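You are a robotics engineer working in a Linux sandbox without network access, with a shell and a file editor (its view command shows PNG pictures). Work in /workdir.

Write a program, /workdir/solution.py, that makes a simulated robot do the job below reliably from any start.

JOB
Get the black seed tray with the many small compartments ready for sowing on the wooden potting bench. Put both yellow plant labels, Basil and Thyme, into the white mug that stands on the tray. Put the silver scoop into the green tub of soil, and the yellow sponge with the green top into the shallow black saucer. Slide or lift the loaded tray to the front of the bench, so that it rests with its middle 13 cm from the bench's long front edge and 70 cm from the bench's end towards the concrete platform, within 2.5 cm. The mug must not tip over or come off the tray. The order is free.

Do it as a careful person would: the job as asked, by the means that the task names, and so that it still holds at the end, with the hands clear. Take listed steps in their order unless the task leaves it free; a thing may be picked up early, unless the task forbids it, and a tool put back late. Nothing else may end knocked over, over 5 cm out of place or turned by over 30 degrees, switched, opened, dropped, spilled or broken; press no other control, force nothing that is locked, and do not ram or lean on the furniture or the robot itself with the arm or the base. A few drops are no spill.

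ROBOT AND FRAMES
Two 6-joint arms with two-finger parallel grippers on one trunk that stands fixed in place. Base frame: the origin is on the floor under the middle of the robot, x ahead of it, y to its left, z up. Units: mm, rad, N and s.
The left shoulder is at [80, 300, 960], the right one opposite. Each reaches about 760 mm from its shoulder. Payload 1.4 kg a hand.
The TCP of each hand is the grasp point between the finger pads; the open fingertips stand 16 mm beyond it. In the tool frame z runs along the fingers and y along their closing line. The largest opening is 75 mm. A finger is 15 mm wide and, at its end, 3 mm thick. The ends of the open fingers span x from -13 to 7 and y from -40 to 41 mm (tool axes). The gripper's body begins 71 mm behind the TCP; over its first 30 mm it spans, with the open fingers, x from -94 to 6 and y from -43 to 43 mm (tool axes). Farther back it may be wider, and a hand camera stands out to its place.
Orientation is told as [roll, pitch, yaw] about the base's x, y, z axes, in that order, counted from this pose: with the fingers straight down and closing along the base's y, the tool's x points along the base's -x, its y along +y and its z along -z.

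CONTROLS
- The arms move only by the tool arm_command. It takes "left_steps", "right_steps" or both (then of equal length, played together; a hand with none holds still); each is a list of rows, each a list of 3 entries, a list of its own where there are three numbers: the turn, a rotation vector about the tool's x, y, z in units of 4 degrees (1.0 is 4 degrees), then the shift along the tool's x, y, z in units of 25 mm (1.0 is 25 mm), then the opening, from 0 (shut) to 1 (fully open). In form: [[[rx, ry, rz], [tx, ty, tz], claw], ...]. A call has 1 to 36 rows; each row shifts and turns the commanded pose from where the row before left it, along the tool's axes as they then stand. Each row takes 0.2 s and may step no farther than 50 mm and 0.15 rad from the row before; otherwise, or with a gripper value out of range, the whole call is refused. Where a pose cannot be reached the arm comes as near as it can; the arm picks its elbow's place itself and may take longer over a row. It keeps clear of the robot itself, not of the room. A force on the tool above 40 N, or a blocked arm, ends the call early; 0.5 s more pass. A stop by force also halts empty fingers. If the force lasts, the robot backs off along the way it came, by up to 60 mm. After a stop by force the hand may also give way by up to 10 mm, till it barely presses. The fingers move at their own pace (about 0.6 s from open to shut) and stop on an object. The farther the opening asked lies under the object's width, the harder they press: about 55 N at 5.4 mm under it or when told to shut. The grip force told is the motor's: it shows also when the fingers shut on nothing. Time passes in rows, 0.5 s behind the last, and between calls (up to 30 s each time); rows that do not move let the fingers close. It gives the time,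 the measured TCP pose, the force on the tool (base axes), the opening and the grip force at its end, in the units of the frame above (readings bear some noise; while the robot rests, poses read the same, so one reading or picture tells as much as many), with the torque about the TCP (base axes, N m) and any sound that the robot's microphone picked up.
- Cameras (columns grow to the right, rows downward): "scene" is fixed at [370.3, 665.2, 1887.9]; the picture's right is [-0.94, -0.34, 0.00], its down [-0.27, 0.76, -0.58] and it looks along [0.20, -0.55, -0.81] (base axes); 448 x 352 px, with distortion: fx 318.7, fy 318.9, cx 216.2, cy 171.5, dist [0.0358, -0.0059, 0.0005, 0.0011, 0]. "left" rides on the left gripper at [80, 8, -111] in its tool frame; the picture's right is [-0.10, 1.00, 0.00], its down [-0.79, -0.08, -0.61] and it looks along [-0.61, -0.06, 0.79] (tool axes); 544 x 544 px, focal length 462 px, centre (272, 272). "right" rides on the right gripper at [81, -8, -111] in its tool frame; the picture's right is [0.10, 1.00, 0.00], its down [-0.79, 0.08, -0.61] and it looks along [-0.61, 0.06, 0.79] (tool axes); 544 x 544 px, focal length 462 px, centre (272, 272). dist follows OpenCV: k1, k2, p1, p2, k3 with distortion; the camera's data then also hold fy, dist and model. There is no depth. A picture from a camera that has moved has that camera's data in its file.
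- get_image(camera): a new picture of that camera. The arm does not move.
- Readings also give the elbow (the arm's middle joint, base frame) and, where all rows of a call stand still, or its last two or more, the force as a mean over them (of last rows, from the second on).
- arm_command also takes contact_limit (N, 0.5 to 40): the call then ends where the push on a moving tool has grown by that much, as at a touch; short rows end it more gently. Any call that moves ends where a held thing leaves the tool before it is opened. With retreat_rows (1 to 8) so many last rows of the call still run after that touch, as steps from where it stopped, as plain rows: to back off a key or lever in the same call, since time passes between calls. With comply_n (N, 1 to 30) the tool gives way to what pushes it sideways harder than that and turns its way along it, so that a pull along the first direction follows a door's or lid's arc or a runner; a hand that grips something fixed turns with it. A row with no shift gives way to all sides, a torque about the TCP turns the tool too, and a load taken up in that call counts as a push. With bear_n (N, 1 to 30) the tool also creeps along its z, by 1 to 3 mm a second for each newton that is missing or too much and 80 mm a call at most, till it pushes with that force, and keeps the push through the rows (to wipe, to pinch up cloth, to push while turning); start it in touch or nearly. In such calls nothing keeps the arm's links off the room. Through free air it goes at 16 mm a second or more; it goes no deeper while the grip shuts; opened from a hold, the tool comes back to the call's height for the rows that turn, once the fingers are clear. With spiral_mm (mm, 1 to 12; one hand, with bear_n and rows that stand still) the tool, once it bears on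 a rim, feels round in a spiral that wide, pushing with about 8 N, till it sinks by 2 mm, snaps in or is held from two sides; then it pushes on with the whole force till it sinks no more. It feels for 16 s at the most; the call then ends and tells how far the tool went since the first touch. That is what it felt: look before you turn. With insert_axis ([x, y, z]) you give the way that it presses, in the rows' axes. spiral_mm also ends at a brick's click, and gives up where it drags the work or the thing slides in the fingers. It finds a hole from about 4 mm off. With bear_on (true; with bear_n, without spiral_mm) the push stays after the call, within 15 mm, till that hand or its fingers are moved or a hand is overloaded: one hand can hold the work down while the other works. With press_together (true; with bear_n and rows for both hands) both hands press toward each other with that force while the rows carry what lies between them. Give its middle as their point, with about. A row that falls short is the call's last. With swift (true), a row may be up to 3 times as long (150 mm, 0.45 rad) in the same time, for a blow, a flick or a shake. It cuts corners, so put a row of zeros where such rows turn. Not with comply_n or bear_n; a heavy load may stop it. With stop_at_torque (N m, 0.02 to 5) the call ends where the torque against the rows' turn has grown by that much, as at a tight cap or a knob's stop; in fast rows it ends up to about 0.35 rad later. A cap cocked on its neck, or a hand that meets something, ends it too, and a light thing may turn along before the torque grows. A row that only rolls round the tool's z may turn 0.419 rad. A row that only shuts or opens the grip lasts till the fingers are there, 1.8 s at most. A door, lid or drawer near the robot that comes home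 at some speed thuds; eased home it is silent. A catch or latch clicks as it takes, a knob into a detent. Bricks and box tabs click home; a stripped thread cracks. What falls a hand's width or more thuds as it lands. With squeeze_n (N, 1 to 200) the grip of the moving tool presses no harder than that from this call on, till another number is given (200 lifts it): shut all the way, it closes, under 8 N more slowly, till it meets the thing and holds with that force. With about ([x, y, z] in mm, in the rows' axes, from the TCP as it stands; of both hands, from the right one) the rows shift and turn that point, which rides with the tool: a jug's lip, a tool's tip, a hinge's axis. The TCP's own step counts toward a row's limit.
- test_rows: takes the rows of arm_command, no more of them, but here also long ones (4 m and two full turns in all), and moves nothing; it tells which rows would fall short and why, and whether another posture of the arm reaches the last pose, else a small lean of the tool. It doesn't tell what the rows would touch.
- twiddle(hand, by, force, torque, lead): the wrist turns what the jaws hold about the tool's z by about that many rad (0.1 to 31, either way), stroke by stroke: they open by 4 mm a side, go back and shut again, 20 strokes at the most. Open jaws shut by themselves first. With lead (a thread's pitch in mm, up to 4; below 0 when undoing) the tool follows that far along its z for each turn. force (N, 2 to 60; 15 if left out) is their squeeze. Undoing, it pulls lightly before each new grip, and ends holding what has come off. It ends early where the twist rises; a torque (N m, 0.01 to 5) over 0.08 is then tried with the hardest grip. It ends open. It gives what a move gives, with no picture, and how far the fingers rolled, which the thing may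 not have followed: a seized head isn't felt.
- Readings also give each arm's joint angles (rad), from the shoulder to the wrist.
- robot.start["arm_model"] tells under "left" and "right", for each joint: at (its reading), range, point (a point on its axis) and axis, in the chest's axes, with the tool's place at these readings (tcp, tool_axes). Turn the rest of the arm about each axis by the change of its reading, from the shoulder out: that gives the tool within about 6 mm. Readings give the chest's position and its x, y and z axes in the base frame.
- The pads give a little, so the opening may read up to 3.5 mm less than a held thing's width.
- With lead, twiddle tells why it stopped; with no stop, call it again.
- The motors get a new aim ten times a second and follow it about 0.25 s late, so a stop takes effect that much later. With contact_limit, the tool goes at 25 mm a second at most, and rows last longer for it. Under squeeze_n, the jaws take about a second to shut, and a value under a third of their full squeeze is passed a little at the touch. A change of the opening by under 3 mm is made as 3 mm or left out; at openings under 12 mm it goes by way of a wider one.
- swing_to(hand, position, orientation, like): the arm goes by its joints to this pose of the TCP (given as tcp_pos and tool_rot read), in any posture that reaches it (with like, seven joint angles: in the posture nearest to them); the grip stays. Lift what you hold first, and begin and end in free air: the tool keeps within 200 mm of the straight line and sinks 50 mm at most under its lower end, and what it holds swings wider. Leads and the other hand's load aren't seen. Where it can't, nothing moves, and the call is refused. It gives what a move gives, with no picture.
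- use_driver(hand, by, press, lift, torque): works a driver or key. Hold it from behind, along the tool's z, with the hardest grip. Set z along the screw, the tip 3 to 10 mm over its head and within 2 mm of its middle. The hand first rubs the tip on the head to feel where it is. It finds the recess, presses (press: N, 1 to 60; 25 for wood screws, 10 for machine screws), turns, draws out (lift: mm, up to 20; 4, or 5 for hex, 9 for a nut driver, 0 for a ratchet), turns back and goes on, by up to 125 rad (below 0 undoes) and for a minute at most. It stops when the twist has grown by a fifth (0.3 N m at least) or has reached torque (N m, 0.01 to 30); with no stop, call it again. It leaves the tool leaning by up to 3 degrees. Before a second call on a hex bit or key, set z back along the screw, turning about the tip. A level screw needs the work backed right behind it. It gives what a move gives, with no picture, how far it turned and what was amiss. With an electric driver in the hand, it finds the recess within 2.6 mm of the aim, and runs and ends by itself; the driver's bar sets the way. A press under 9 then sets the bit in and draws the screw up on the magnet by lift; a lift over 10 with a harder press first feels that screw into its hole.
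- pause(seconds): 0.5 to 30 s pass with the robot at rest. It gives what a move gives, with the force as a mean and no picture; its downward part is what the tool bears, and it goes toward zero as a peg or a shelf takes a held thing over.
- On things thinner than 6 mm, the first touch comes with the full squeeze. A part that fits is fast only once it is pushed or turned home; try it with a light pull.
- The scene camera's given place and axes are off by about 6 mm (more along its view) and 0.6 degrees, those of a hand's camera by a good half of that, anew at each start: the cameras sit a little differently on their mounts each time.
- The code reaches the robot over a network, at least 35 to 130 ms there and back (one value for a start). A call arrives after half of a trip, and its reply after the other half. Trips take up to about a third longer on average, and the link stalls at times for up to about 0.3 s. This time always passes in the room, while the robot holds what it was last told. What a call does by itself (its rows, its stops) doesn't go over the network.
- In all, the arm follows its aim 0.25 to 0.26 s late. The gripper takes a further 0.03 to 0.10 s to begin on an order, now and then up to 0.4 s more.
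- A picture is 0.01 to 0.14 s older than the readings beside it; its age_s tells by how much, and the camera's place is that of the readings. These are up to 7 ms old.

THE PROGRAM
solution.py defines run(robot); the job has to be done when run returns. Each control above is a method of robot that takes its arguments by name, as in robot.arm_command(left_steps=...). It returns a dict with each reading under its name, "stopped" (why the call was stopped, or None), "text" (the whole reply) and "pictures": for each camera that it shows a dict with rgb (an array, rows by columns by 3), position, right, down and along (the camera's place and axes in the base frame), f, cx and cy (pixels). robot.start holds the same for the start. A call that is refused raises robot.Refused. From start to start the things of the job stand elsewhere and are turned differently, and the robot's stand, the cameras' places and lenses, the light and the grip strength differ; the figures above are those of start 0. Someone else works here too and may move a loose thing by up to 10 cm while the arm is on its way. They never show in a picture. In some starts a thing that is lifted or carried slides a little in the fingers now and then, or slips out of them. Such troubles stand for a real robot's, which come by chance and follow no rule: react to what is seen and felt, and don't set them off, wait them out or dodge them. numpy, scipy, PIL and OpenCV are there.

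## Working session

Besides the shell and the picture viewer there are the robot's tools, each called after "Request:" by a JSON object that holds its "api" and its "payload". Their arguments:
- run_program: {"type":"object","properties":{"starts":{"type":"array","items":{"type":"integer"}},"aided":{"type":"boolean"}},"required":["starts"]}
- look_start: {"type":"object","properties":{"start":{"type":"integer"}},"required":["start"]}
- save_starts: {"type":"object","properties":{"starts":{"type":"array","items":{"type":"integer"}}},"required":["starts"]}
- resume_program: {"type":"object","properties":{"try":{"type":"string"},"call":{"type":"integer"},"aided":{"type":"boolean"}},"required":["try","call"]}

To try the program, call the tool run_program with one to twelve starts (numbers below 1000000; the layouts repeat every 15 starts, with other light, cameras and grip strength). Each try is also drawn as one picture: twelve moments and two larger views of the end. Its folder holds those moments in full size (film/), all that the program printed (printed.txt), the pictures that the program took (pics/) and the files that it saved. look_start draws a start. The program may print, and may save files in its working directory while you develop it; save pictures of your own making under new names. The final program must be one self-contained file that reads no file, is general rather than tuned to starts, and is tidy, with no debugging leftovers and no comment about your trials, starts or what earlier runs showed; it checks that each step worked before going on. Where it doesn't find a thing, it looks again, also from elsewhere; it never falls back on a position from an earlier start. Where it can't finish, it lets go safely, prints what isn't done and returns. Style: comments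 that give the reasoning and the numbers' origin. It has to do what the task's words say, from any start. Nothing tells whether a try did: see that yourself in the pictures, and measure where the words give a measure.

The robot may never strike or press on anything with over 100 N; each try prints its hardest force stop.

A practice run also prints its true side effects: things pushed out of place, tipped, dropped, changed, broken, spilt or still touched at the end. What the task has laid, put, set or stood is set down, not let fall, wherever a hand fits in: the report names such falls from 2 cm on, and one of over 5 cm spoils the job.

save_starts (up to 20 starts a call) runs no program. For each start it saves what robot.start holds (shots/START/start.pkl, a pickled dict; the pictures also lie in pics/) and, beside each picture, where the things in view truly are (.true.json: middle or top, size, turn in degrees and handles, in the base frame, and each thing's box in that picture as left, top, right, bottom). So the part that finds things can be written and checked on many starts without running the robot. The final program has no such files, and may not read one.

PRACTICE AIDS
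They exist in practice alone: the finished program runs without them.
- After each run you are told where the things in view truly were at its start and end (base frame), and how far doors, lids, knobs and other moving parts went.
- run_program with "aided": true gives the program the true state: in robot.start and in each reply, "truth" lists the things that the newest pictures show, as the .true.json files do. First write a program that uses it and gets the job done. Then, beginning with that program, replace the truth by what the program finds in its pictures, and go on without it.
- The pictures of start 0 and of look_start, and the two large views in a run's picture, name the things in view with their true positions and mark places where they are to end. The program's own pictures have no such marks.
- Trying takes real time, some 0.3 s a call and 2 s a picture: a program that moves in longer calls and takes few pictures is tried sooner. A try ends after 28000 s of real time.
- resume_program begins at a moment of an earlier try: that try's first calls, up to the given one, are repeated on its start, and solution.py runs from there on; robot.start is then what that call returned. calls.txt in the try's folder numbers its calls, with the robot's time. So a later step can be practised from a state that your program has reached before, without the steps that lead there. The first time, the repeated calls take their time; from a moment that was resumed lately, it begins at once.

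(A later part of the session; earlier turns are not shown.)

```bash
cd /workdir/dev; ls -la . src; cat src/a_geometry.py; cat src/d_hand.py
```

```text
.:
total 1395344
drwxr-xr-x 3 agent agent     4096 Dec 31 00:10 .
drwxr-xr-x 7 agent agent     4096 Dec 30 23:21 ..
-rw-r--r-- 1 agent agent 94548285 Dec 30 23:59 S15.pkl
-rw-r--r-- 1 agent agent 96225106 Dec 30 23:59 S16.pkl
-rw-r--r-- 1 agent agent 93599645 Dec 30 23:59 S17.pkl
-rw-r--r-- 1 agent agent 95093582 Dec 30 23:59 S18.pkl
-rw-r--r-- 1 agent agent 93197817 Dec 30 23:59 S19.pkl
-rw-r--r-- 1 agent agent 92944740 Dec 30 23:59 S20.pkl
-rw-r--r-- 1 agent agent 97578254 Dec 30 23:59 S21.pkl
-rw-r--r-- 1 agent agent 94315308 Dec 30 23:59 S22.pkl
-rw-r--r-- 1 agent agent 95767766 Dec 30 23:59 S23.pkl
-rw-r--r-- 1 agent agent 96322737 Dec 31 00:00 S24.pkl
-rw-r--r-- 1 agent agent 94536132 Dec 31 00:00 S25.pkl
-rw-r--r-- 1 agent agent 93477060 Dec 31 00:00 S26.pkl
-rw-r--r-- 1 agent agent 96202899 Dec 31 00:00 S27.pkl
-rw-r--r-- 1 agent agent 97952522 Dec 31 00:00 S28.pkl
-rw-r--r-- 1 agent agent 94016064 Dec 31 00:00 S29.pkl
-rw-r--r-- 1 agent agent     2730 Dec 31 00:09 T15.pkl
-rw-r--r-- 1 agent agent     2730 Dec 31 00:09 T16.pkl
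-rw-r--r-- 1 agent agent     2730 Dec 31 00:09 T17.pkl
-rw-r--r-- 1 agent agent     2730 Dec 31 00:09 T18.pkl
-rw-r--r-- 1 agent agent     2730 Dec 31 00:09 T19.pkl
-rw-r--r-- 1 agent agent     2730 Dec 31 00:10 T20.pkl
-rw-r--r-- 1 agent agent     2730 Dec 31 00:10 T21.pkl
-rw-r--r-- 1 agent agent     2730 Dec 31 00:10 T22.pkl
-rw-r--r-- 1 agent agent     2730 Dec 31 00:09 T23.pkl
-rw-r--r-- 1 agent agent     2730 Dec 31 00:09 T24.pkl
-rw-r--r-- 1 agent agent     2730 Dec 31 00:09 T25.pkl
-rw-r--r-- 1 agent agent     2730 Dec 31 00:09 T26.pkl
-rw-r--r-- 1 agent agent     2730 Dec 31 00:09 T27.pkl
-rw-r--r-- 1 agent agent     2730 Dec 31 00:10 T28.pkl
-rw-r--r-- 1 agent agent     2730 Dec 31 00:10 T29.pkl
-rw-r--r-- 1 agent agent  2060070 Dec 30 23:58 a.png
-rw-r--r-- 1 agent agent   706065 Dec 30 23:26 b.png
-rw-r--r-- 1 agent agent     3617 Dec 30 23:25 ba0.py
-rw-r--r-- 1 agent agent     1797 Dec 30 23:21 base0.py
-rw-r--r-- 1 agent agent     3357 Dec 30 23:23 base1.py
-rw-r--r-- 1 agent agent      354 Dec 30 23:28 build.py
-rw-r--r-- 1 agent agent     1553 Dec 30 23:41 cov.py
-rw-r--r-- 1 agent agent     2381 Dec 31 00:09 dbg.py
-rw-r--r-- 1 agent agent      121 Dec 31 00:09 exp.py
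-rw-r--r-- 1 agent agent     2455 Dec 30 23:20 kin.py
-rw-r--r-- 1 agent agent      720 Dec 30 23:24 mont.py
-rw-r--r-- 1 agent agent      726 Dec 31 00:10 o1.txt
-rw-r--r-- 1 agent agent      628 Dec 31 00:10 o2.txt
-rw-r--r-- 1 agent agent     1669 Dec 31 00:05 plan0.py
-rw-r--r-- 1 agent agent     1012 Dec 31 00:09 plan1.py
-rw-r--r-- 1 agent agent     4282 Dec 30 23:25 poses.pkl
-rw-r--r-- 1 agent agent      477 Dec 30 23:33 replay.py
-rw-r--r-- 1 agent agent    58756 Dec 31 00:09 sol.py
drwxr-xr-x 2 agent agent     4096 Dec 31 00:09 src
-rw-r--r-- 1 agent agent      722 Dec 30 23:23 t1.py
-rw-r--r-- 1 agent agent      617 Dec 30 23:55 t10.py
-rw-r--r-- 1 agent agent     1356 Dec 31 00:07 t11.py
-rw-r--r-- 1 agent agent      956 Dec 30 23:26 t2.py
-rw-r--r-- 1 agent agent     1466 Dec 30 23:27 t3.py
-rw-r--r-- 1 agent agent      927 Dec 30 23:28 t4.py
-rw-r--r-- 1 agent agent      870 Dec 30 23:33 t5.py
-rw-r--r-- 1 agent agent     1221 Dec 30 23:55 t6.py
-rw-r--r-- 1 agent agent      542 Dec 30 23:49 t7.py
-rw-r--r-- 1 agent agent      549 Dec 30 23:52 t8.py
-rw-r--r-- 1 agent agent      866 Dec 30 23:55 t9.py

src:
total 76
drwxr-xr-x 2 agent agent  4096 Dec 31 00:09 .
drwxr-xr-x 3 agent agent  4096 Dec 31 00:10 ..
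-rw-r--r-- 1 agent agent  4388 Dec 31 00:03 a_geometry.py
-rw-r--r-- 1 agent agent 17747 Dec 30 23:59 b_survey.py
-rw-r--r-- 1 agent agent  7150 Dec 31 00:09 c_things.py
-rw-r--r-- 1 agent agent  7362 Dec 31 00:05 d_hand.py
-rw-r--r-- 1 agent agent 10508 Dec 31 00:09 e_find.py
-rw-r--r-- 1 agent agent 11601 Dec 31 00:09 f_job.py
"""Get the seed tray ready for sowing.

The arms' readings are off by degrees, so the hand cameras are located on the bench's wood grain
instead (Survey), and everything is found and handled in that frame. Lengths are in mm.
"""
import itertools

import cv2
import numpy as np
from scipy.optimize import minimize
from scipy.spatial.distance import cdist
from scipy.spatial.transform import Rotation

BENCH_Z, BOARD = 880.0, 48.0         # height and thickness of the bench top, as measured
UP = np.array([0.0, 0.0, 1.0])


class Failed(Exception):
    """A step could not be done."""


# ---------------------------------------------------------------- rotations and kinematics

FINGERS_DOWN = np.diag([-1.0, 1.0, -1.0])


def rot(vector):
    return Rotation.from_rotvec(vector).as_matrix()


def rot_vector(matrix):
    return Rotation.from_matrix(matrix).as_rotvec()


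def turn(axis, angle):
    """Rotation by an angle (rad) about axis 0, 1 or 2."""
    i, j = (axis + 1) % 3, (axis + 2) % 3
    matrix = np.eye(3)
    matrix[i, i] = matrix[j, j] = np.cos(angle)
    matrix[j, i] = np.sin(angle)
    matrix[i, j] = -matrix[j, i]
    return matrix


def skew(v):
    """Cross-product matrix of a vector, or of each of several."""
    return np.cross(np.eye(3), np.asarray(v)[..., None, :])


def attitude(yaw, tilt, spin=0.0):
    """Tool axes (degrees): fingers swung by tilt from straight down towards the heading yaw,
    then spun about themselves. Without spin they close level, and the camera trails behind."""
    yaw, tilt, spin = np.radians([yaw, tilt, spin])
    return turn(2, yaw) @ turn(1, -tilt) @ FINGERS_DOWN @ turn(2, spin)


def heading(yaw):
    return np.array([np.cos(np.radians(yaw)), np.sin(np.radians(yaw)), 0.0])


def bearing(vector):
    return float(np.degrees(np.arctan2(vector[1], vector[0])))


def wrap(degrees, period=360.0):
    return (degrees + period / 2) % period - period / 2


def at(xy, z):
    return np.array([xy[0], xy[1], z], float)


# Link lengths and joint ranges, from robot.start["arm_model"]. The joints are: swivel, shoulder,
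# elbow, wrist pitch, wrist yaw, roll; the elbow is straight at a reading of ELBOW_BEND.
SWIVEL = {"left": np.array([60.0, 300.0, 960.0]), "right": np.array([60.0, -300.0, 960.0])}
SHOULDER_AHEAD, UPPER_ARM, FOREARM, WRIST_LINK, ELBOW_BEND = 20.0, 264.0, 252.2, 73.8, 0.2403
WRIST = np.array([-44.1, 0.0, -166.7])       # where the yaw and roll axes meet, tool axes
JOINT_LOW = np.array([-2.5, -1.536, 0.24, -1.536, -1.536, -2.059])
JOINT_HIGH = np.array([2.5, 2.059, 3.054, 1.536, 1.536, 2.059])


def skeleton(side, q):
    """A point on each joint's axis, the axes, and the tool's pose."""
    plane = turn(2, q[0])
    upper, fore, link = q[1], q[1] + q[2] - ELBOW_BEND, q[1] + q[2] + q[3]
    points = [SWIVEL[side]]
    for length, angle in ((SHOULDER_AHEAD, np.pi / 2), (UPPER_ARM, upper), (FOREARM, fore),
                          (WRIST_LINK, link), (0.0, 0.0)):
        points.append(points[-1] + length * plane @ [np.sin(angle), 0.0, np.cos(angle)])
    pitched = plane @ turn(1, link)
    R = pitched @ turn(0, q[4]) @ turn(2, q[5])
    axes = [UP, plane[:, 1], plane[:, 1], plane[:, 1], pitched[:, 0], R[:, 2]]
    return np.array(points), np.array(axes), (points[-1] - R @ WRIST, R)


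def joints(side, p, R):
    """Joint angles for a tool pose, and how far (rad) they stay inside their ranges.
    That slack is negative for a pose out of reach."""
    w = p + R @ WRIST - SWIVEL[side]
    swivel = np.arctan2(w[1], w[0])
    M = turn(2, -swivel) @ R
    link = np.arctan2(M[0, 2], M[2, 2]) % (2 * np.pi)
    ahead = np.hypot(w[0], w[1]) - SHOULDER_AHEAD - WRIST_LINK * np.sin(link)
    above = w[2] - WRIST_LINK * np.cos(link)
    cosine = (ahead ** 2 + above ** 2 - UPPER_ARM ** 2 - FOREARM ** 2) / (2 * UPPER_ARM * FOREARM)
    bend = np.arccos(np.clip(cosine, -1, 1))
    upper = np.arctan2(ahead, above) - np.arctan2(FOREARM * np.sin(bend),
                                                  UPPER_ARM + FOREARM * np.cos(bend))
    q = np.array([swivel, upper, bend + ELBOW_BEND, link - upper - bend - ELBOW_BEND,
                  np.arcsin(np.clip(-M[1, 2], -1, 1)), np.arctan2(M[1, 0], M[1, 1])])
    slack = np.minimum(q - JOINT_LOW, JOINT_HIGH - q)
    slack[2] = min(q[2], JOINT_HIGH[2] - q[2], 3 * (1 - cosine))    # a straight elbow is the limit
    return q, float(slack.min())


# ---------------------------------------------------------------- moving an arm
# A pose is a pair (place, axes).

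def compose(a, b):
    return a[0] + a[1] @ b[0], a[1] @ b[1]


def inverse(a):
    return -a[1].T @ a[0], a[1].T


def shifted(pose, shift):
    return pose[0] + shift, pose[1]


def backed_off(pose, length):
    return shifted(pose, -length * pose[1][:, 2])


def between(a, b, share):
    return a[0] + (b[0] - a[0]) * share, a[1] @ rot(rot_vector(a[1].T @ b[1]) * share)


def distance(a, b):
    """Shift (mm) and turn (rad) between two poses."""
    return np.linalg.norm(a[0] - b[0]), np.linalg.norm(rot_vector(a[1].T @ b[1]))


def straight(a, b, step):
    shift, angle = distance(a, b)
    count = int(max(1, np.ceil(shift / step), np.ceil(angle * 280 / step)))
    return [between(a, b, k / count) for k in range(1, count + 1)]


# Balls (x, y, z, radius; tool axes) that enclose the hand, measured from pictures of it.
# A finger's y counts from its pad.
FINGERTIP = np.array([(-6, 2, 13, 2.5), (4, 2, 13, 2.5)])
FINGER = np.array([(2, 4, -5, 5), (0, 8, -25, 7), (-3, 16, -50, 10), (-21, 4, -3, 4), (-37, 5, -20, 5),
                   (-52, 6, -37, 6), (-15, 14, -22, 6), (-25, 28, -50, 8)])
BODY = np.array([(x, y, -70, 17) for x in (-86, -48, -8) for y in (-35, 0, 35)]
                + [(-42, 0, z, 32) for z in (-110, -140, -170)] + [(-112, 0, -170, 42)]
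                + [(85, 0, -117, 17), (50, 0, -120, 12), (15, 0, -120, 12)])


def hand_balls(opening, tips=True):
    finger = (np.vstack([FINGER, FINGERTIP]) if tips else FINGER) + [0, opening / 2, 0, 0]
    return np.vstack([BODY, finger, finger * [1, -1, 1, 1]])


def room(pose, balls, obstacles, bench=True):
    """The narrowest gap between balls that ride on a pose and the bench or the obstacles."""
    points = pose[0] + balls[:, :3] @ pose[1].T
    gaps = [thing.outside(points) for thing in obstacles] + [points[:, 2] - BENCH_Z] * bench
    return float((np.array(gaps) - balls[:, 3]).min()) if gaps else np.inf


class Hand:
    """One arm. It takes true poses; aim is the pose commanded, in the terms of the arm's readings."""

    def __init__(self, robot, side):
        self.robot, self.side, self.survey = robot, side, Survey()
        self.reply = robot.start
        self.aim = self.reading()
        self.claw = 1.0
        self.bias = np.zeros(3)          # what the last picture showed beyond the survey's model
        self.load = np.zeros((0, 4))     # balls round what it holds

    def reading(self):
        R = Rotation.from_euler("xyz", self.reply[f"{self.side}_tool_rot"]).as_matrix()
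        return np.array(self.reply[f"{self.side}_tcp_pos"], float), R @ FINGERS_DOWN

    def to_true(self, pose):
        return shifted(self.survey.to_true(self.side, *pose), self.bias)

    def to_reading(self, pose):
        return self.survey.to_reading(self.side, *shifted(pose, -self.bias))

    def pose(self):
        return self.to_true(self.reading())

    @property
    def opening(self):
        return self.reply[f"{self.side}_opening"]

    def slack(self, pose):
        """How far (rad) the joints stay from their limits; the quick test sorts out most poses."""
        rough = joints(self.side, *pose)[1]
        return rough if rough < -0.2 else joints(self.side, *self.to_reading(pose))[1]

    def follow(self, path, rest=0, **options):
        """Runs through poses as the arm reads them; gives the reason if it was stopped."""
        rows, (p, R) = [], self.aim
        for next_p, next_R in path:
            rows.append([(np.degrees(rot_vector(R.T @ next_R)) / 4).tolist(),
                         (R.T @ (next_p - p) / 25).tolist(), self.claw])
            p, R = next_p, next_R
        rows += [[[0, 0, 0], [0, 0, 0], self.claw]] * rest
        for first in range(0, len(rows), 36):
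            self.reply = self.robot.arm_command(**{f"{self.side}_steps": rows[first:first + 36]},
                                                **options)
            short = any("out of reach" in key for key in self.reply)
            if self.reply["stopped"] or short:
                self.aim = self.reading()
                return self.reply["stopped"] or "out of reach"
        self.aim = p, R
        return None

    def move(self, pose, step=15, rest=1, **options):
        return self.follow(straight(self.aim, self.to_reading(pose), step), rest, **options)

    def advance(self, pose, step=6, **options):
        """Moves on from where the tool is, keeping the lead that its aim has over it."""
        want, have = self.to_reading(pose), self.reading()
        aim = self.aim[0] + want[0] - have[0], want[1] @ have[1].T @ self.aim[1]
        return self.follow(straight(self.aim, aim, step), rest=2, **options)

    def settle(self, pose, within=2.0, tries=3):
        """Friction leaves the tool some mm off its aim: aim past the target by what is missing."""
        for _ in range(tries):
            shift, angle = distance(pose, self.pose())
            if shift < within and angle < within / 100:
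                break
            self.advance(between(self.pose(), pose, 0.85))

    def joint_path(self, stations, step):
        path, last = [], self.aim
        for a, b in zip(stations, stations[1:]):
            count = int(np.abs((b - a) * [1, 1, 1, 0.7, 0.7, 0.6]).max() * 600 / step) + 1
            for k in range(1, count + 1):
                pose = skeleton(self.side, a + (b - a) * k / count)[2]
                path += straight(last, pose, step)
                last = pose
        return path

    def travel(self, goal, obstacles, step=32):
        """Goes by the joints, over a high pose if the direct way comes too close to something."""
        start, (end, slack) = joints(self.side, *self.aim)[0], joints(self.side, *self.to_reading(goal))
        if slack < 0:
            raise Failed("a pose is out of reach")
        start = np.clip(start, JOINT_LOW + 0.01, JOINT_HIGH - 0.01)
        balls = np.vstack([hand_balls(self.opening), self.load])
        enough = min(20, room(self.to_true(self.aim), balls, obstacles) - 3, room(goal, balls, obstacles) - 3)

        def raised(q, pitch):    # the shoulder drawn back lifts the hand and brings it nearer
            return np.clip(q + [0, -pitch, 0, 0.4 * pitch, 0, 0], JOINT_LOW + 0.1, JOINT_HIGH - 0.1)

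        routes = [[]]
        for pitch in (0.1, 0.2, 0.35, 0.5):
            routes += [[raised((start + end) / 2, pitch)], [raised(start, pitch), raised(end, pitch)]]
        for route in routes:
            path = self.joint_path([start, *route, end], step)
            if all(room(self.to_true(pose), balls, obstacles) >= enough for pose in path):
                if stopped := self.follow(path, rest=2):
                    raise Failed(f"the {self.side} arm was stopped: {stopped}")
                return
        raise Failed(f"the {self.side} arm has no free way")

    def grip(self, opening, rest=5, **options):
        self.claw = float(np.clip(opening / 75, 0, 1))
        return self.follow([], rest, **options)

    def look(self):
        picture = self.robot.get_image(camera=self.side)["pictures"][self.side]
        view = View(picture, self.side, self.reading(), self.opening)
        self.survey.add(view)
        self.bias = self.survey.tool_of(view)[0] - self.survey.to_true(self.side, *view.reading)[0]
        return view
```

```bash
cd /workdir/dev; cat src/c_things.py; cat src/f_job.py
```

```text
# ---------------------------------------------------------------- the things and their shapes

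def outline(half_u, half_v, corner, z, middle=0.0):
    """Points round a level rounded rectangle."""
    angle = np.radians(np.add.outer([0, 90, 180, 270], np.linspace(0, 90, 7)).ravel())
    u = middle + np.repeat([1, -1, -1, 1], 7) * (half_u - corner) + corner * np.cos(angle)
    v = np.repeat([1, 1, -1, -1], 7) * (half_v - corner) + corner * np.sin(angle)
    return np.c_[u, v, np.full(len(u), float(z))]


def slab(half_u, half_v, corner, low, high, middle=0.0, taper=0.0):
    foot = outline(half_u - taper, half_v - taper, max(corner - taper, 1), low, middle)
    return np.vstack([foot, outline(half_u, half_v, corner, high, middle)])


def sections(*rows):
    """A body given by half-round or round cross-sections: place along it, radius, axis height, top."""
    angle = np.radians(np.arange(0, 360, 22.5))
    return np.vstack([np.c_[np.full(len(angle), u), radius * np.cos(angle),
                            np.minimum(axis + radius * np.sin(angle), top)]
                      for u, radius, axis, top in rows])


def outside_box(u, v, half_u, half_v, corner):
    """Signed distance from a rounded rectangle."""
    a, b = np.abs(u) - half_u + corner, np.abs(v) - half_v + corner
    return np.hypot(np.maximum(a, 0), np.maximum(b, 0)) + np.minimum(np.maximum(a, b), 0) - corner


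class Thing:
    """Something that stands at a flat pose (x, y, yaw in degrees) on the level z.

    colour: what it shows as; parts: the convex bodies of that colour, in its own axes u, v, up;
    blocks: the room it takes, as (middle along u, half u, half v, corner radius, height);
    lines: a kind of line on it, and points along such lines, where these place it more finely;
    enough: the agreement() with the pictures from which it counts as seen;
    balls: (u, v, up, radius) round it, for when it is carried;
    period: the turn after which it looks the same (0 if it is round). Sizes are as measured."""
    period, level, lines = 360, BENCH_Z, None

    def __init__(self, pose, z=None):
        self.pose = np.array(pose, float)
        self.z = self.level if z is None else z

    @property
    def xy(self):
        return self.pose[:2]

    @property
    def yaw(self):
        return self.pose[2]

    def frame(self):
        return at(self.xy, self.z), turn(2, np.radians(self.yaw))

    def to_world(self, points):
        p, R = self.frame()
        return p + np.asarray(points, float) @ R.T

    def bodies(self):
        return [self.to_world(part) for part in self.parts]

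    def outside(self, points, flat=False):
        """Distance of points from the thing (flat: from its ground plan); negative within."""
        p, R = self.frame()
        u, v, height = np.moveaxis((points - p) @ R, -1, 0)
        gaps = []
        for middle, half_u, half_v, corner, top in self.blocks:
            side, above = outside_box(u - middle, v, half_u, half_v, corner), height - top
            gaps.append(side if flat else np.where((side > 0) & (above > 0), np.hypot(side, above),
                                                   np.maximum(side, above)))
        return np.min(gaps, 0)


class Vessel(Thing):
    """Round and open at the top. hollow: the wall's radius at its floor and at its rim, and the
    heights of both."""
    period = 0

    def outside(self, points, flat=False):
        if flat:
            return super().outside(points, flat)
        foot, mouth, floor, rim = self.hollow
        radius, height = np.linalg.norm(points[..., :2] - self.xy, axis=-1), points[..., 2] - self.z
        wall = np.array([mouth - foot, rim - floor])
        share = np.clip(((radius - foot) * wall[0] + (height - floor) * wall[1]) / (wall @ wall), 0, 1)
        from_wall = np.hypot(radius - foot - share * wall[0], height - floor - share * wall[1]) - 2
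        return np.where(radius < foot, np.minimum(from_wall, height - floor), from_wall)


class Label(Thing):
    """It points from the stem's tip to the head."""
    name, colour, enough = "label", "yellow", 0.55
    blocks = [(34.75, 17.75, 31, 5, 2), (-12.5, 40, 5.5, 4, 2)]
    parts = [slab(half_u, half_v, corner, 0, top, middle) for middle, half_u, half_v, corner, top in blocks]
    balls = np.array([(u, v, 1, 2) for u in (19, 35, 51) for v in (-29, 0, 29)]
                     + [(u, 0, 1, 2) for u in (-51, -30, -5)])


class Sponge(Thing):
    name, colour, enough, period = "sponge", "green", 0.7, 180
    blocks = [(0, 45, 30, 3, 32)]
    parts = [slab(45, 30, 3, 25, 32)]
    balls = np.array([(u, v, z, 5) for u in (-41, 0, 41) for v in (-26, 26) for z in (5, 27)])


class Saucer(Vessel):
    name, colour, enough, hollow = "saucer", "black", 0.5, (64, 75, 4, 23)
    blocks = [(0, 78, 78, 78, 25)]
    parts = [slab(77, 77, 77, 0, 25, taper=13)]


class Tub(Vessel):
    name, colour, enough, hollow = "tub", "green", 0.4, (75, 94, 14, 90)
    blocks = [(0, 98, 98, 98, 92)]
    parts = [slab(97, 97, 97, 0, 91, taper=25)]


class Scoop(Thing):
    """It points from the blade's tip to the handle."""
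    name, colour, enough = "scoop", "silver", 0.3
    blocks = [(-46, 63, 37, 15, 41), (60, 50, 14, 10, 39)]
    parts = [sections((-109, 10, 10, 6), (-95, 26, 26, 16), (-65, 35, 35, 32), (17, 37, 37, 41)),
             sections((17, 7, 19, 99), (85, 11, 28, 99), (103, 9, 30, 99), (109, 4, 30, 99))]
    balls = np.array([(-105, 0, 5, 5), (-92, 22, 13, 5), (-92, -22, 13, 5), (-60, 0, 20, 20), (0, 0, 20, 20)]
                     + [(u, v, 32, 8) for u in (-60, 10) for v in (-30, 30)]
                     + [(u, 0, 15.5 + 0.147 * u, 10) for u in range(30, 106, 10)])


class Tray(Thing):
    name, colour, enough, period = "tray", "black", 0.35, 180
    blocks = [(0, 165, 110, 4, 50)]
    parts = [slab(164, 109, 4, 0, 49, taper=18)]
    ribs_u, ribs_v = np.arange(-3, 4) * 53.2, np.arange(-2, 3) * 52.5
    lines = "ribs", np.array([(u, v, 49.5) for u in ribs_u[1:-1] for v in np.arange(-105, 106, 3)]
                             + [(u, v, 49.5) for v in ribs_v[1:-1] for u in np.arange(-160, 161, 3)])


class Mug(Vessel):
    """It is found by its blue rim."""
    name, colour, enough, hollow, level = "mug", "rim", 0.15, (41, 42, 3, 78), BENCH_Z + 50
    blocks = [(0, 45, 45, 45, 80)]
    parts = [np.array([at(43.2 * heading(angle), 78.5) for angle in range(0, 360, 4)])]
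    lines = "rim", parts[0]


class Brush(Thing):
    """Not part of the job, but tall, and it lies next to the saucer."""
    name, colour, enough, period = "brush", "blue", 0.4, 180
    blocks = [(0, 145, 22, 10, 78)]
    parts = [slab(142, 11, 10, 50, 76)]


class FullMug(Thing):
    """The room to leave round the mug for its handle and the labels in it."""
    level = Mug.level
    blocks = [(0, 60, 60, 60, 112), (0, 76, 76, 76, 75)]


class Backdrop(Thing):
    """The pots, bottle, jug and fan along the back of the bench, seen from the bench's corner."""
    blocks = [(480, 150, 1500, 1, 300)]


class Unseen(Thing):
    """Before anything has been found: all of the bench, up to the top of labels in the mug."""
    blocks = [(400, 400, 1500, 1, 155)]


# ---------------------------------------------------------------- the job

# Poses of the left hand (x, y, z, yaw, tilt, spin) whose pictures overlap and together cover the
# bench as far as the arm reaches; the right hand takes their mirror images. The spun ones look
# down more steeply, and the middle ones see the same grain as the other hand.
SWEEP = [(380, 510, 1075, 32, 22, 0), (430, 350, 1075, 8, 22, 0), (420, 180, 1075, -16, 22, 0),
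         (400, 30, 1075, -25, 26, 0), (420, -80, 1070, -42, 44, 20), (430, -50, 1080, -43, 40, 100),
         (490, 130, 1090, -22, 35, 100), (510, 330, 1090, 4, 35, 100), (470, 500, 1090, 26, 35, 90),
         (500, 400, 1090, 13, 35, -100), (500, 210, 1090, -12, 35, -100)]
PARKED = (330, 400, 1060, 20, 18, 0)
SLACK = 0.06             # rad that a planned pose keeps from the joints' limits, for corrections


def own_pose(hand, x, y, z, yaw, tilt, spin):
    sign = 1 if hand.side == "left" else -1
    return hand.to_true((np.array([x, sign * y, z], float), attitude(sign * yaw, tilt, sign * spin)))


def carried(balls, grip):
    """A thing's balls in the tool's axes; grip is the tool's pose in the thing's axes."""
    p, R = inverse(grip)
    return np.c_[p + balls[:, :3] @ R.T, balls[:, 3]]


def cheapest(options, fits):
    """The cheapest of (cost, option) pairs that fits, or None."""
    return next((option for _, option in sorted(options, key=lambda item: item[0]) if fits(option)), None)


class Job:
    def __init__(self, robot):
        self.left, self.right = Hand(robot, "left"), Hand(robot, "right")
        self.things, self.labels, self.corner = {}, [], None
        self.in_mug = 0

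    # ------------------------------------------------------------ looking

    def obstacles(self, *but):
        found = [FullMug(thing.pose) if kind is Mug else thing
                 for kind, thing in self.things.items() if kind not in but]
        return found + [Backdrop(self.corner)]

    def park(self, hand):
        hand.travel(own_pose(hand, *PARKED), self.obstacles() if self.things else [])

    def survey_bench(self):
        survey = Survey()
        self.things = {}
        for hand in (self.right, self.left):
            hand.survey, hand.bias = survey, np.zeros(3)
        for hand in (self.right, self.left):
            for place in SWEEP:
                hand.travel(own_pose(hand, *place), [])
                hand.look()
            survey.calibrate_mount(hand.side)
            self.park(hand)
        survey.anchor()
        views = list(survey.views)
        self.corner, sharpness = find_corner(views)
        survey.front = self.corner[0] + 25
        self.corner_seen = sharpness > 0.015
        centre = Thing(self.corner).to_world([190, -620, 0])
        for kind in (Tray, Mug, Sponge, Saucer, Tub, Scoop, Brush):
            thing, quality = find(kind, views, centre, (160, 580))
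            note(kind.name, thing and thing.pose, quality)
            if quality > kind.enough:
                self.things[kind] = thing
        self.labels = self.sort_labels(views, centre, (190, 580))

    def sort_labels(self, views, centre, half):
        """The labels that lie on the bench, the upper one first."""
        for count in range(2 - self.in_mug, 0, -1):
            labels, quality = find_labels(views, centre, half, count)
            note("labels", [label.pose for label in labels], quality)
            if quality > Label.enough:
                some = best_views(views, labels[0], 3)
                if count == 2 and edge_shown(*labels, some) < edge_shown(*labels[::-1], some):
                    labels.reverse()
                return labels
        return []

    def viewpoint(self, hand, point, away, turned=0.0, allowed=lambda pose: True):
        """A pose whose camera has a point in the free part of its picture, from as steep above as may be."""
        sight = MOUNT_AXES[hand.side] @ [0, -0.29, 0.957]            # the ray to row 130
        azimuth, options = bearing(point - SWIVEL[hand.side]), []
        for yaw, tilt, spin in itertools.product((-40, -20, 0, 20, 40), range(0, 71, 7), range(-100, 101, 25)):
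            R = attitude(azimuth + yaw, tilt, spin)
            p = point - R @ (away * sight + MOUNT_PLACE[hand.side])
            options.append((np.degrees(np.arccos(-(R @ sight)[2])) + 0.15 * abs(spin - turned), (p, R)))
        balls, obstacles = np.vstack([hand_balls(75), hand.load]), self.obstacles()
        return cheapest(options, lambda pose: allowed(pose) and pose[0][0] > 280
                        and hand.slack(pose) > 0.1 and room(pose, balls, obstacles) > 30)

    def look_round(self, hand, point):
        """Pictures of the surroundings of a point, from three sides."""
        views = []
        for shift, turned in (((-50, 0, 0), 0), ((20, 60, 0), -100), ((20, -60, 0), 100)):
            pose = self.viewpoint(hand, point + shift, 380, turned)
            if pose is not None:
                hand.travel(pose, self.obstacles())
                views.append(hand.look())
        return views

    def confirm(self, hand, kind):
        """Looks at a thing from where the hand is, and round about if it isn't there. Tells
        whether the hand is still in place for it."""
        old, view = self.things[kind], hand.look()
        new = fit([old], [view])[0][0]
        quality = agreement([new], [view])
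        note("confirm", kind.name, new.pose - old.pose, quality, view.located)
        if quality > kind.enough and np.linalg.norm(new.xy - old.xy) < 12:
            self.things[kind] = new
            return True
        new, quality = find(kind, [view] + self.look_round(hand, at(old.xy, old.z)), old.xy, 130)
        if quality < kind.enough:
            raise Failed(f"the {kind.name} is not where it was")
        self.things[kind] = new
        return False

    # ------------------------------------------------------------ labels

    def label_grips(self):
        """The tool's pose in a label's axes, the opening, and the end (u) that is to go down.

        A flat label can only be pinched by its edges. What lies on the camera's side of the fingers
        hangs down once the hand is raised to the level; so the head's grip puts the stem down."""
        for yaw, u, opening, end, cost in ((0, 39, 75, -52.5, 0), (180, -36, 28, 52.5, 40)):
            for tilt in range(-20, 31, 5):
                R = attitude(yaw, tilt)
                corners = np.array([[-8, 0, 15.5], [6, 0, 15.5]]) @ R.T
                touch = corners[corners[:, 2].argmin()] if abs(tilt) > 5 else corners.mean(0)
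                yield cost + abs(tilt + 5), ((at((u, 0), -corners[:, 2].min()) - at(touch, 0), R), opening, end)

    def label_places(self, grip, end):
        """Poses of the tool above and in the mug. The label leans away from the robot, and falls
        that way; so the first goes in further back and the second in front of it."""
        mug, options = self.things[Mug], []
        azimuth = bearing(at(mug.xy, 0) - SWIVEL["right"])
        for yaw, steep, gap in itertools.product((0, -15, 15, -30, 30), range(60, 91, 5), (5, 10, 15)):
            R = turn(2, np.radians(azimuth + yaw)) @ turn(1, -np.radians(steep)) @ turn(2, np.pi * (end > 0))
            run = 70 * np.cos(np.radians(steep))
            foot = (-13 if self.in_mug else 4) - 0.5 * run if end < 0 else (-6 if self.in_mug else 4) - 0.25 * run
            foot = at(mug.xy, mug.z + Mug.hollow[2] + gap) + foot * heading(azimuth + yaw)
            inside = compose((foot - end * R[:, 0], R), grip)
            options.append((abs(steep - 75) + abs(yaw) / 3 + 2 * gap, (shifted(inside, (88 - gap) * UP), inside)))
        balls, load, obstacles = hand_balls(75), carried(Label.balls, grip), self.obstacles(Mug) + [mug]
        return cheapest(options, lambda poses: all(self.right.slack(pose) > SLACK for pose in poses)
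                        and room(poses[1], balls, obstacles) > 6 and room(shifted(poses[1], 5 * UP), load, [mug]) > 3)

    def plan_label(self):
        hand, (label, *others) = self.right, self.labels

        def fits(option):
            grip, opening, end = option
            pose = compose(label.frame(), grip)
            return (min(hand.slack(pose), hand.slack(backed_off(pose, 60))) > SLACK
                    and room(pose, hand_balls(opening, tips=False), self.obstacles()) > 4
                    and self.label_places(grip, end) is not None)

        def crowded(grip, opening, end):     # the fingers' way over the bench should be free
            way = np.array([(x, y, 15) for x in (-8, 6) for y in np.linspace(-1, 1, 15) * (opening / 2 + 3)])
            p, R = compose(label.frame(), grip)
            way = p + way @ R.T
            way = way[label.outside(way, flat=True) > 0]
            return any((other.outside(way, flat=True) < 1).any() for other in others)

        return cheapest([(cost + 100 * crowded(*option), option) for cost, option in self.label_grips()], fits)

    def put_label(self):
        hand, eye = self.right, self.left
        for _ in range(4):
            plan = self.plan_label()
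            if plan is None:
                raise Failed("no grip takes the label into the mug")
            grip, opening, end = plan
            note("label plan", grip[0], opening, end)
            hand.travel(backed_off(compose(self.labels[0].frame(), grip), 60), self.obstacles())
            view = hand.look()
            labels = fit(self.labels, [view], 2.0)[0]
            quality = agreement(labels, [view])
            note("label refit", labels[0].pose - self.labels[0].pose, quality, view.located)
            if quality > Label.enough and np.linalg.norm(labels[0].xy - self.labels[0].xy) < 10:
                self.labels[0] = labels[0]
                break
            centre = at(self.labels[0].xy, BENCH_Z)
            self.labels = self.sort_labels([view] + self.look_round(hand, centre), centre, 150)
            if not self.labels:
                raise Failed("the label is not where it was")
        pose = compose(self.labels[0].frame(), grip)
        hand.grip(opening, rest=1)
        hand.move(shifted(pose, 12 * UP))
        hand.settle(shifted(pose, 12 * UP))
        state(hand, "over")
        hand.advance(shifted(pose, -12 * UP), step=4)
        state(hand, "down")
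        hand.grip(0, rest=8, squeeze_n=25)
        state(hand, "shut")
        hand.load = carried(Label.balls, grip)
        hand.move(shifted(pose, 45 * UP), step=6)
        state(hand, "lifted")
        hand.look()
        self.labels.pop(0)
        above, inside = self.label_places(grip, end)
        mug = self.things[Mug]
        post = self.viewpoint(eye, at(mug.xy, 1030), 370, 100, lambda pose: pose[0][1] > mug.xy[1] + 140)
        eye.travel(post, self.obstacles())
        self.confirm(eye, Mug)
        above, inside = self.label_places(grip, end)
        hand.travel(above, self.obstacles(Mug) + [self.things[Mug]], step=22)
        hand.settle(above)
        state(hand, "above")
        hand.look()
        eye.look()
        check(self, "above", compose(hand.pose(), inverse(grip)))
        hand.advance(shifted(inside, 25 * UP), step=8)
        hand.settle(shifted(inside, 25 * UP))
        hand.advance(inside)
        state(hand, "inside")
        eye.look()
        check(self, "inside", compose(hand.pose(), inverse(grip)))
        hand.grip(75 if end < 0 else 35)
        hand.load = np.zeros((0, 4))
        hand.advance(shifted(backed_off(inside, 55), 25 * UP), step=10)
        self.in_mug += 1
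        hand.grip(75, rest=0)
        eye.look()
        check(self, "released", None)
```

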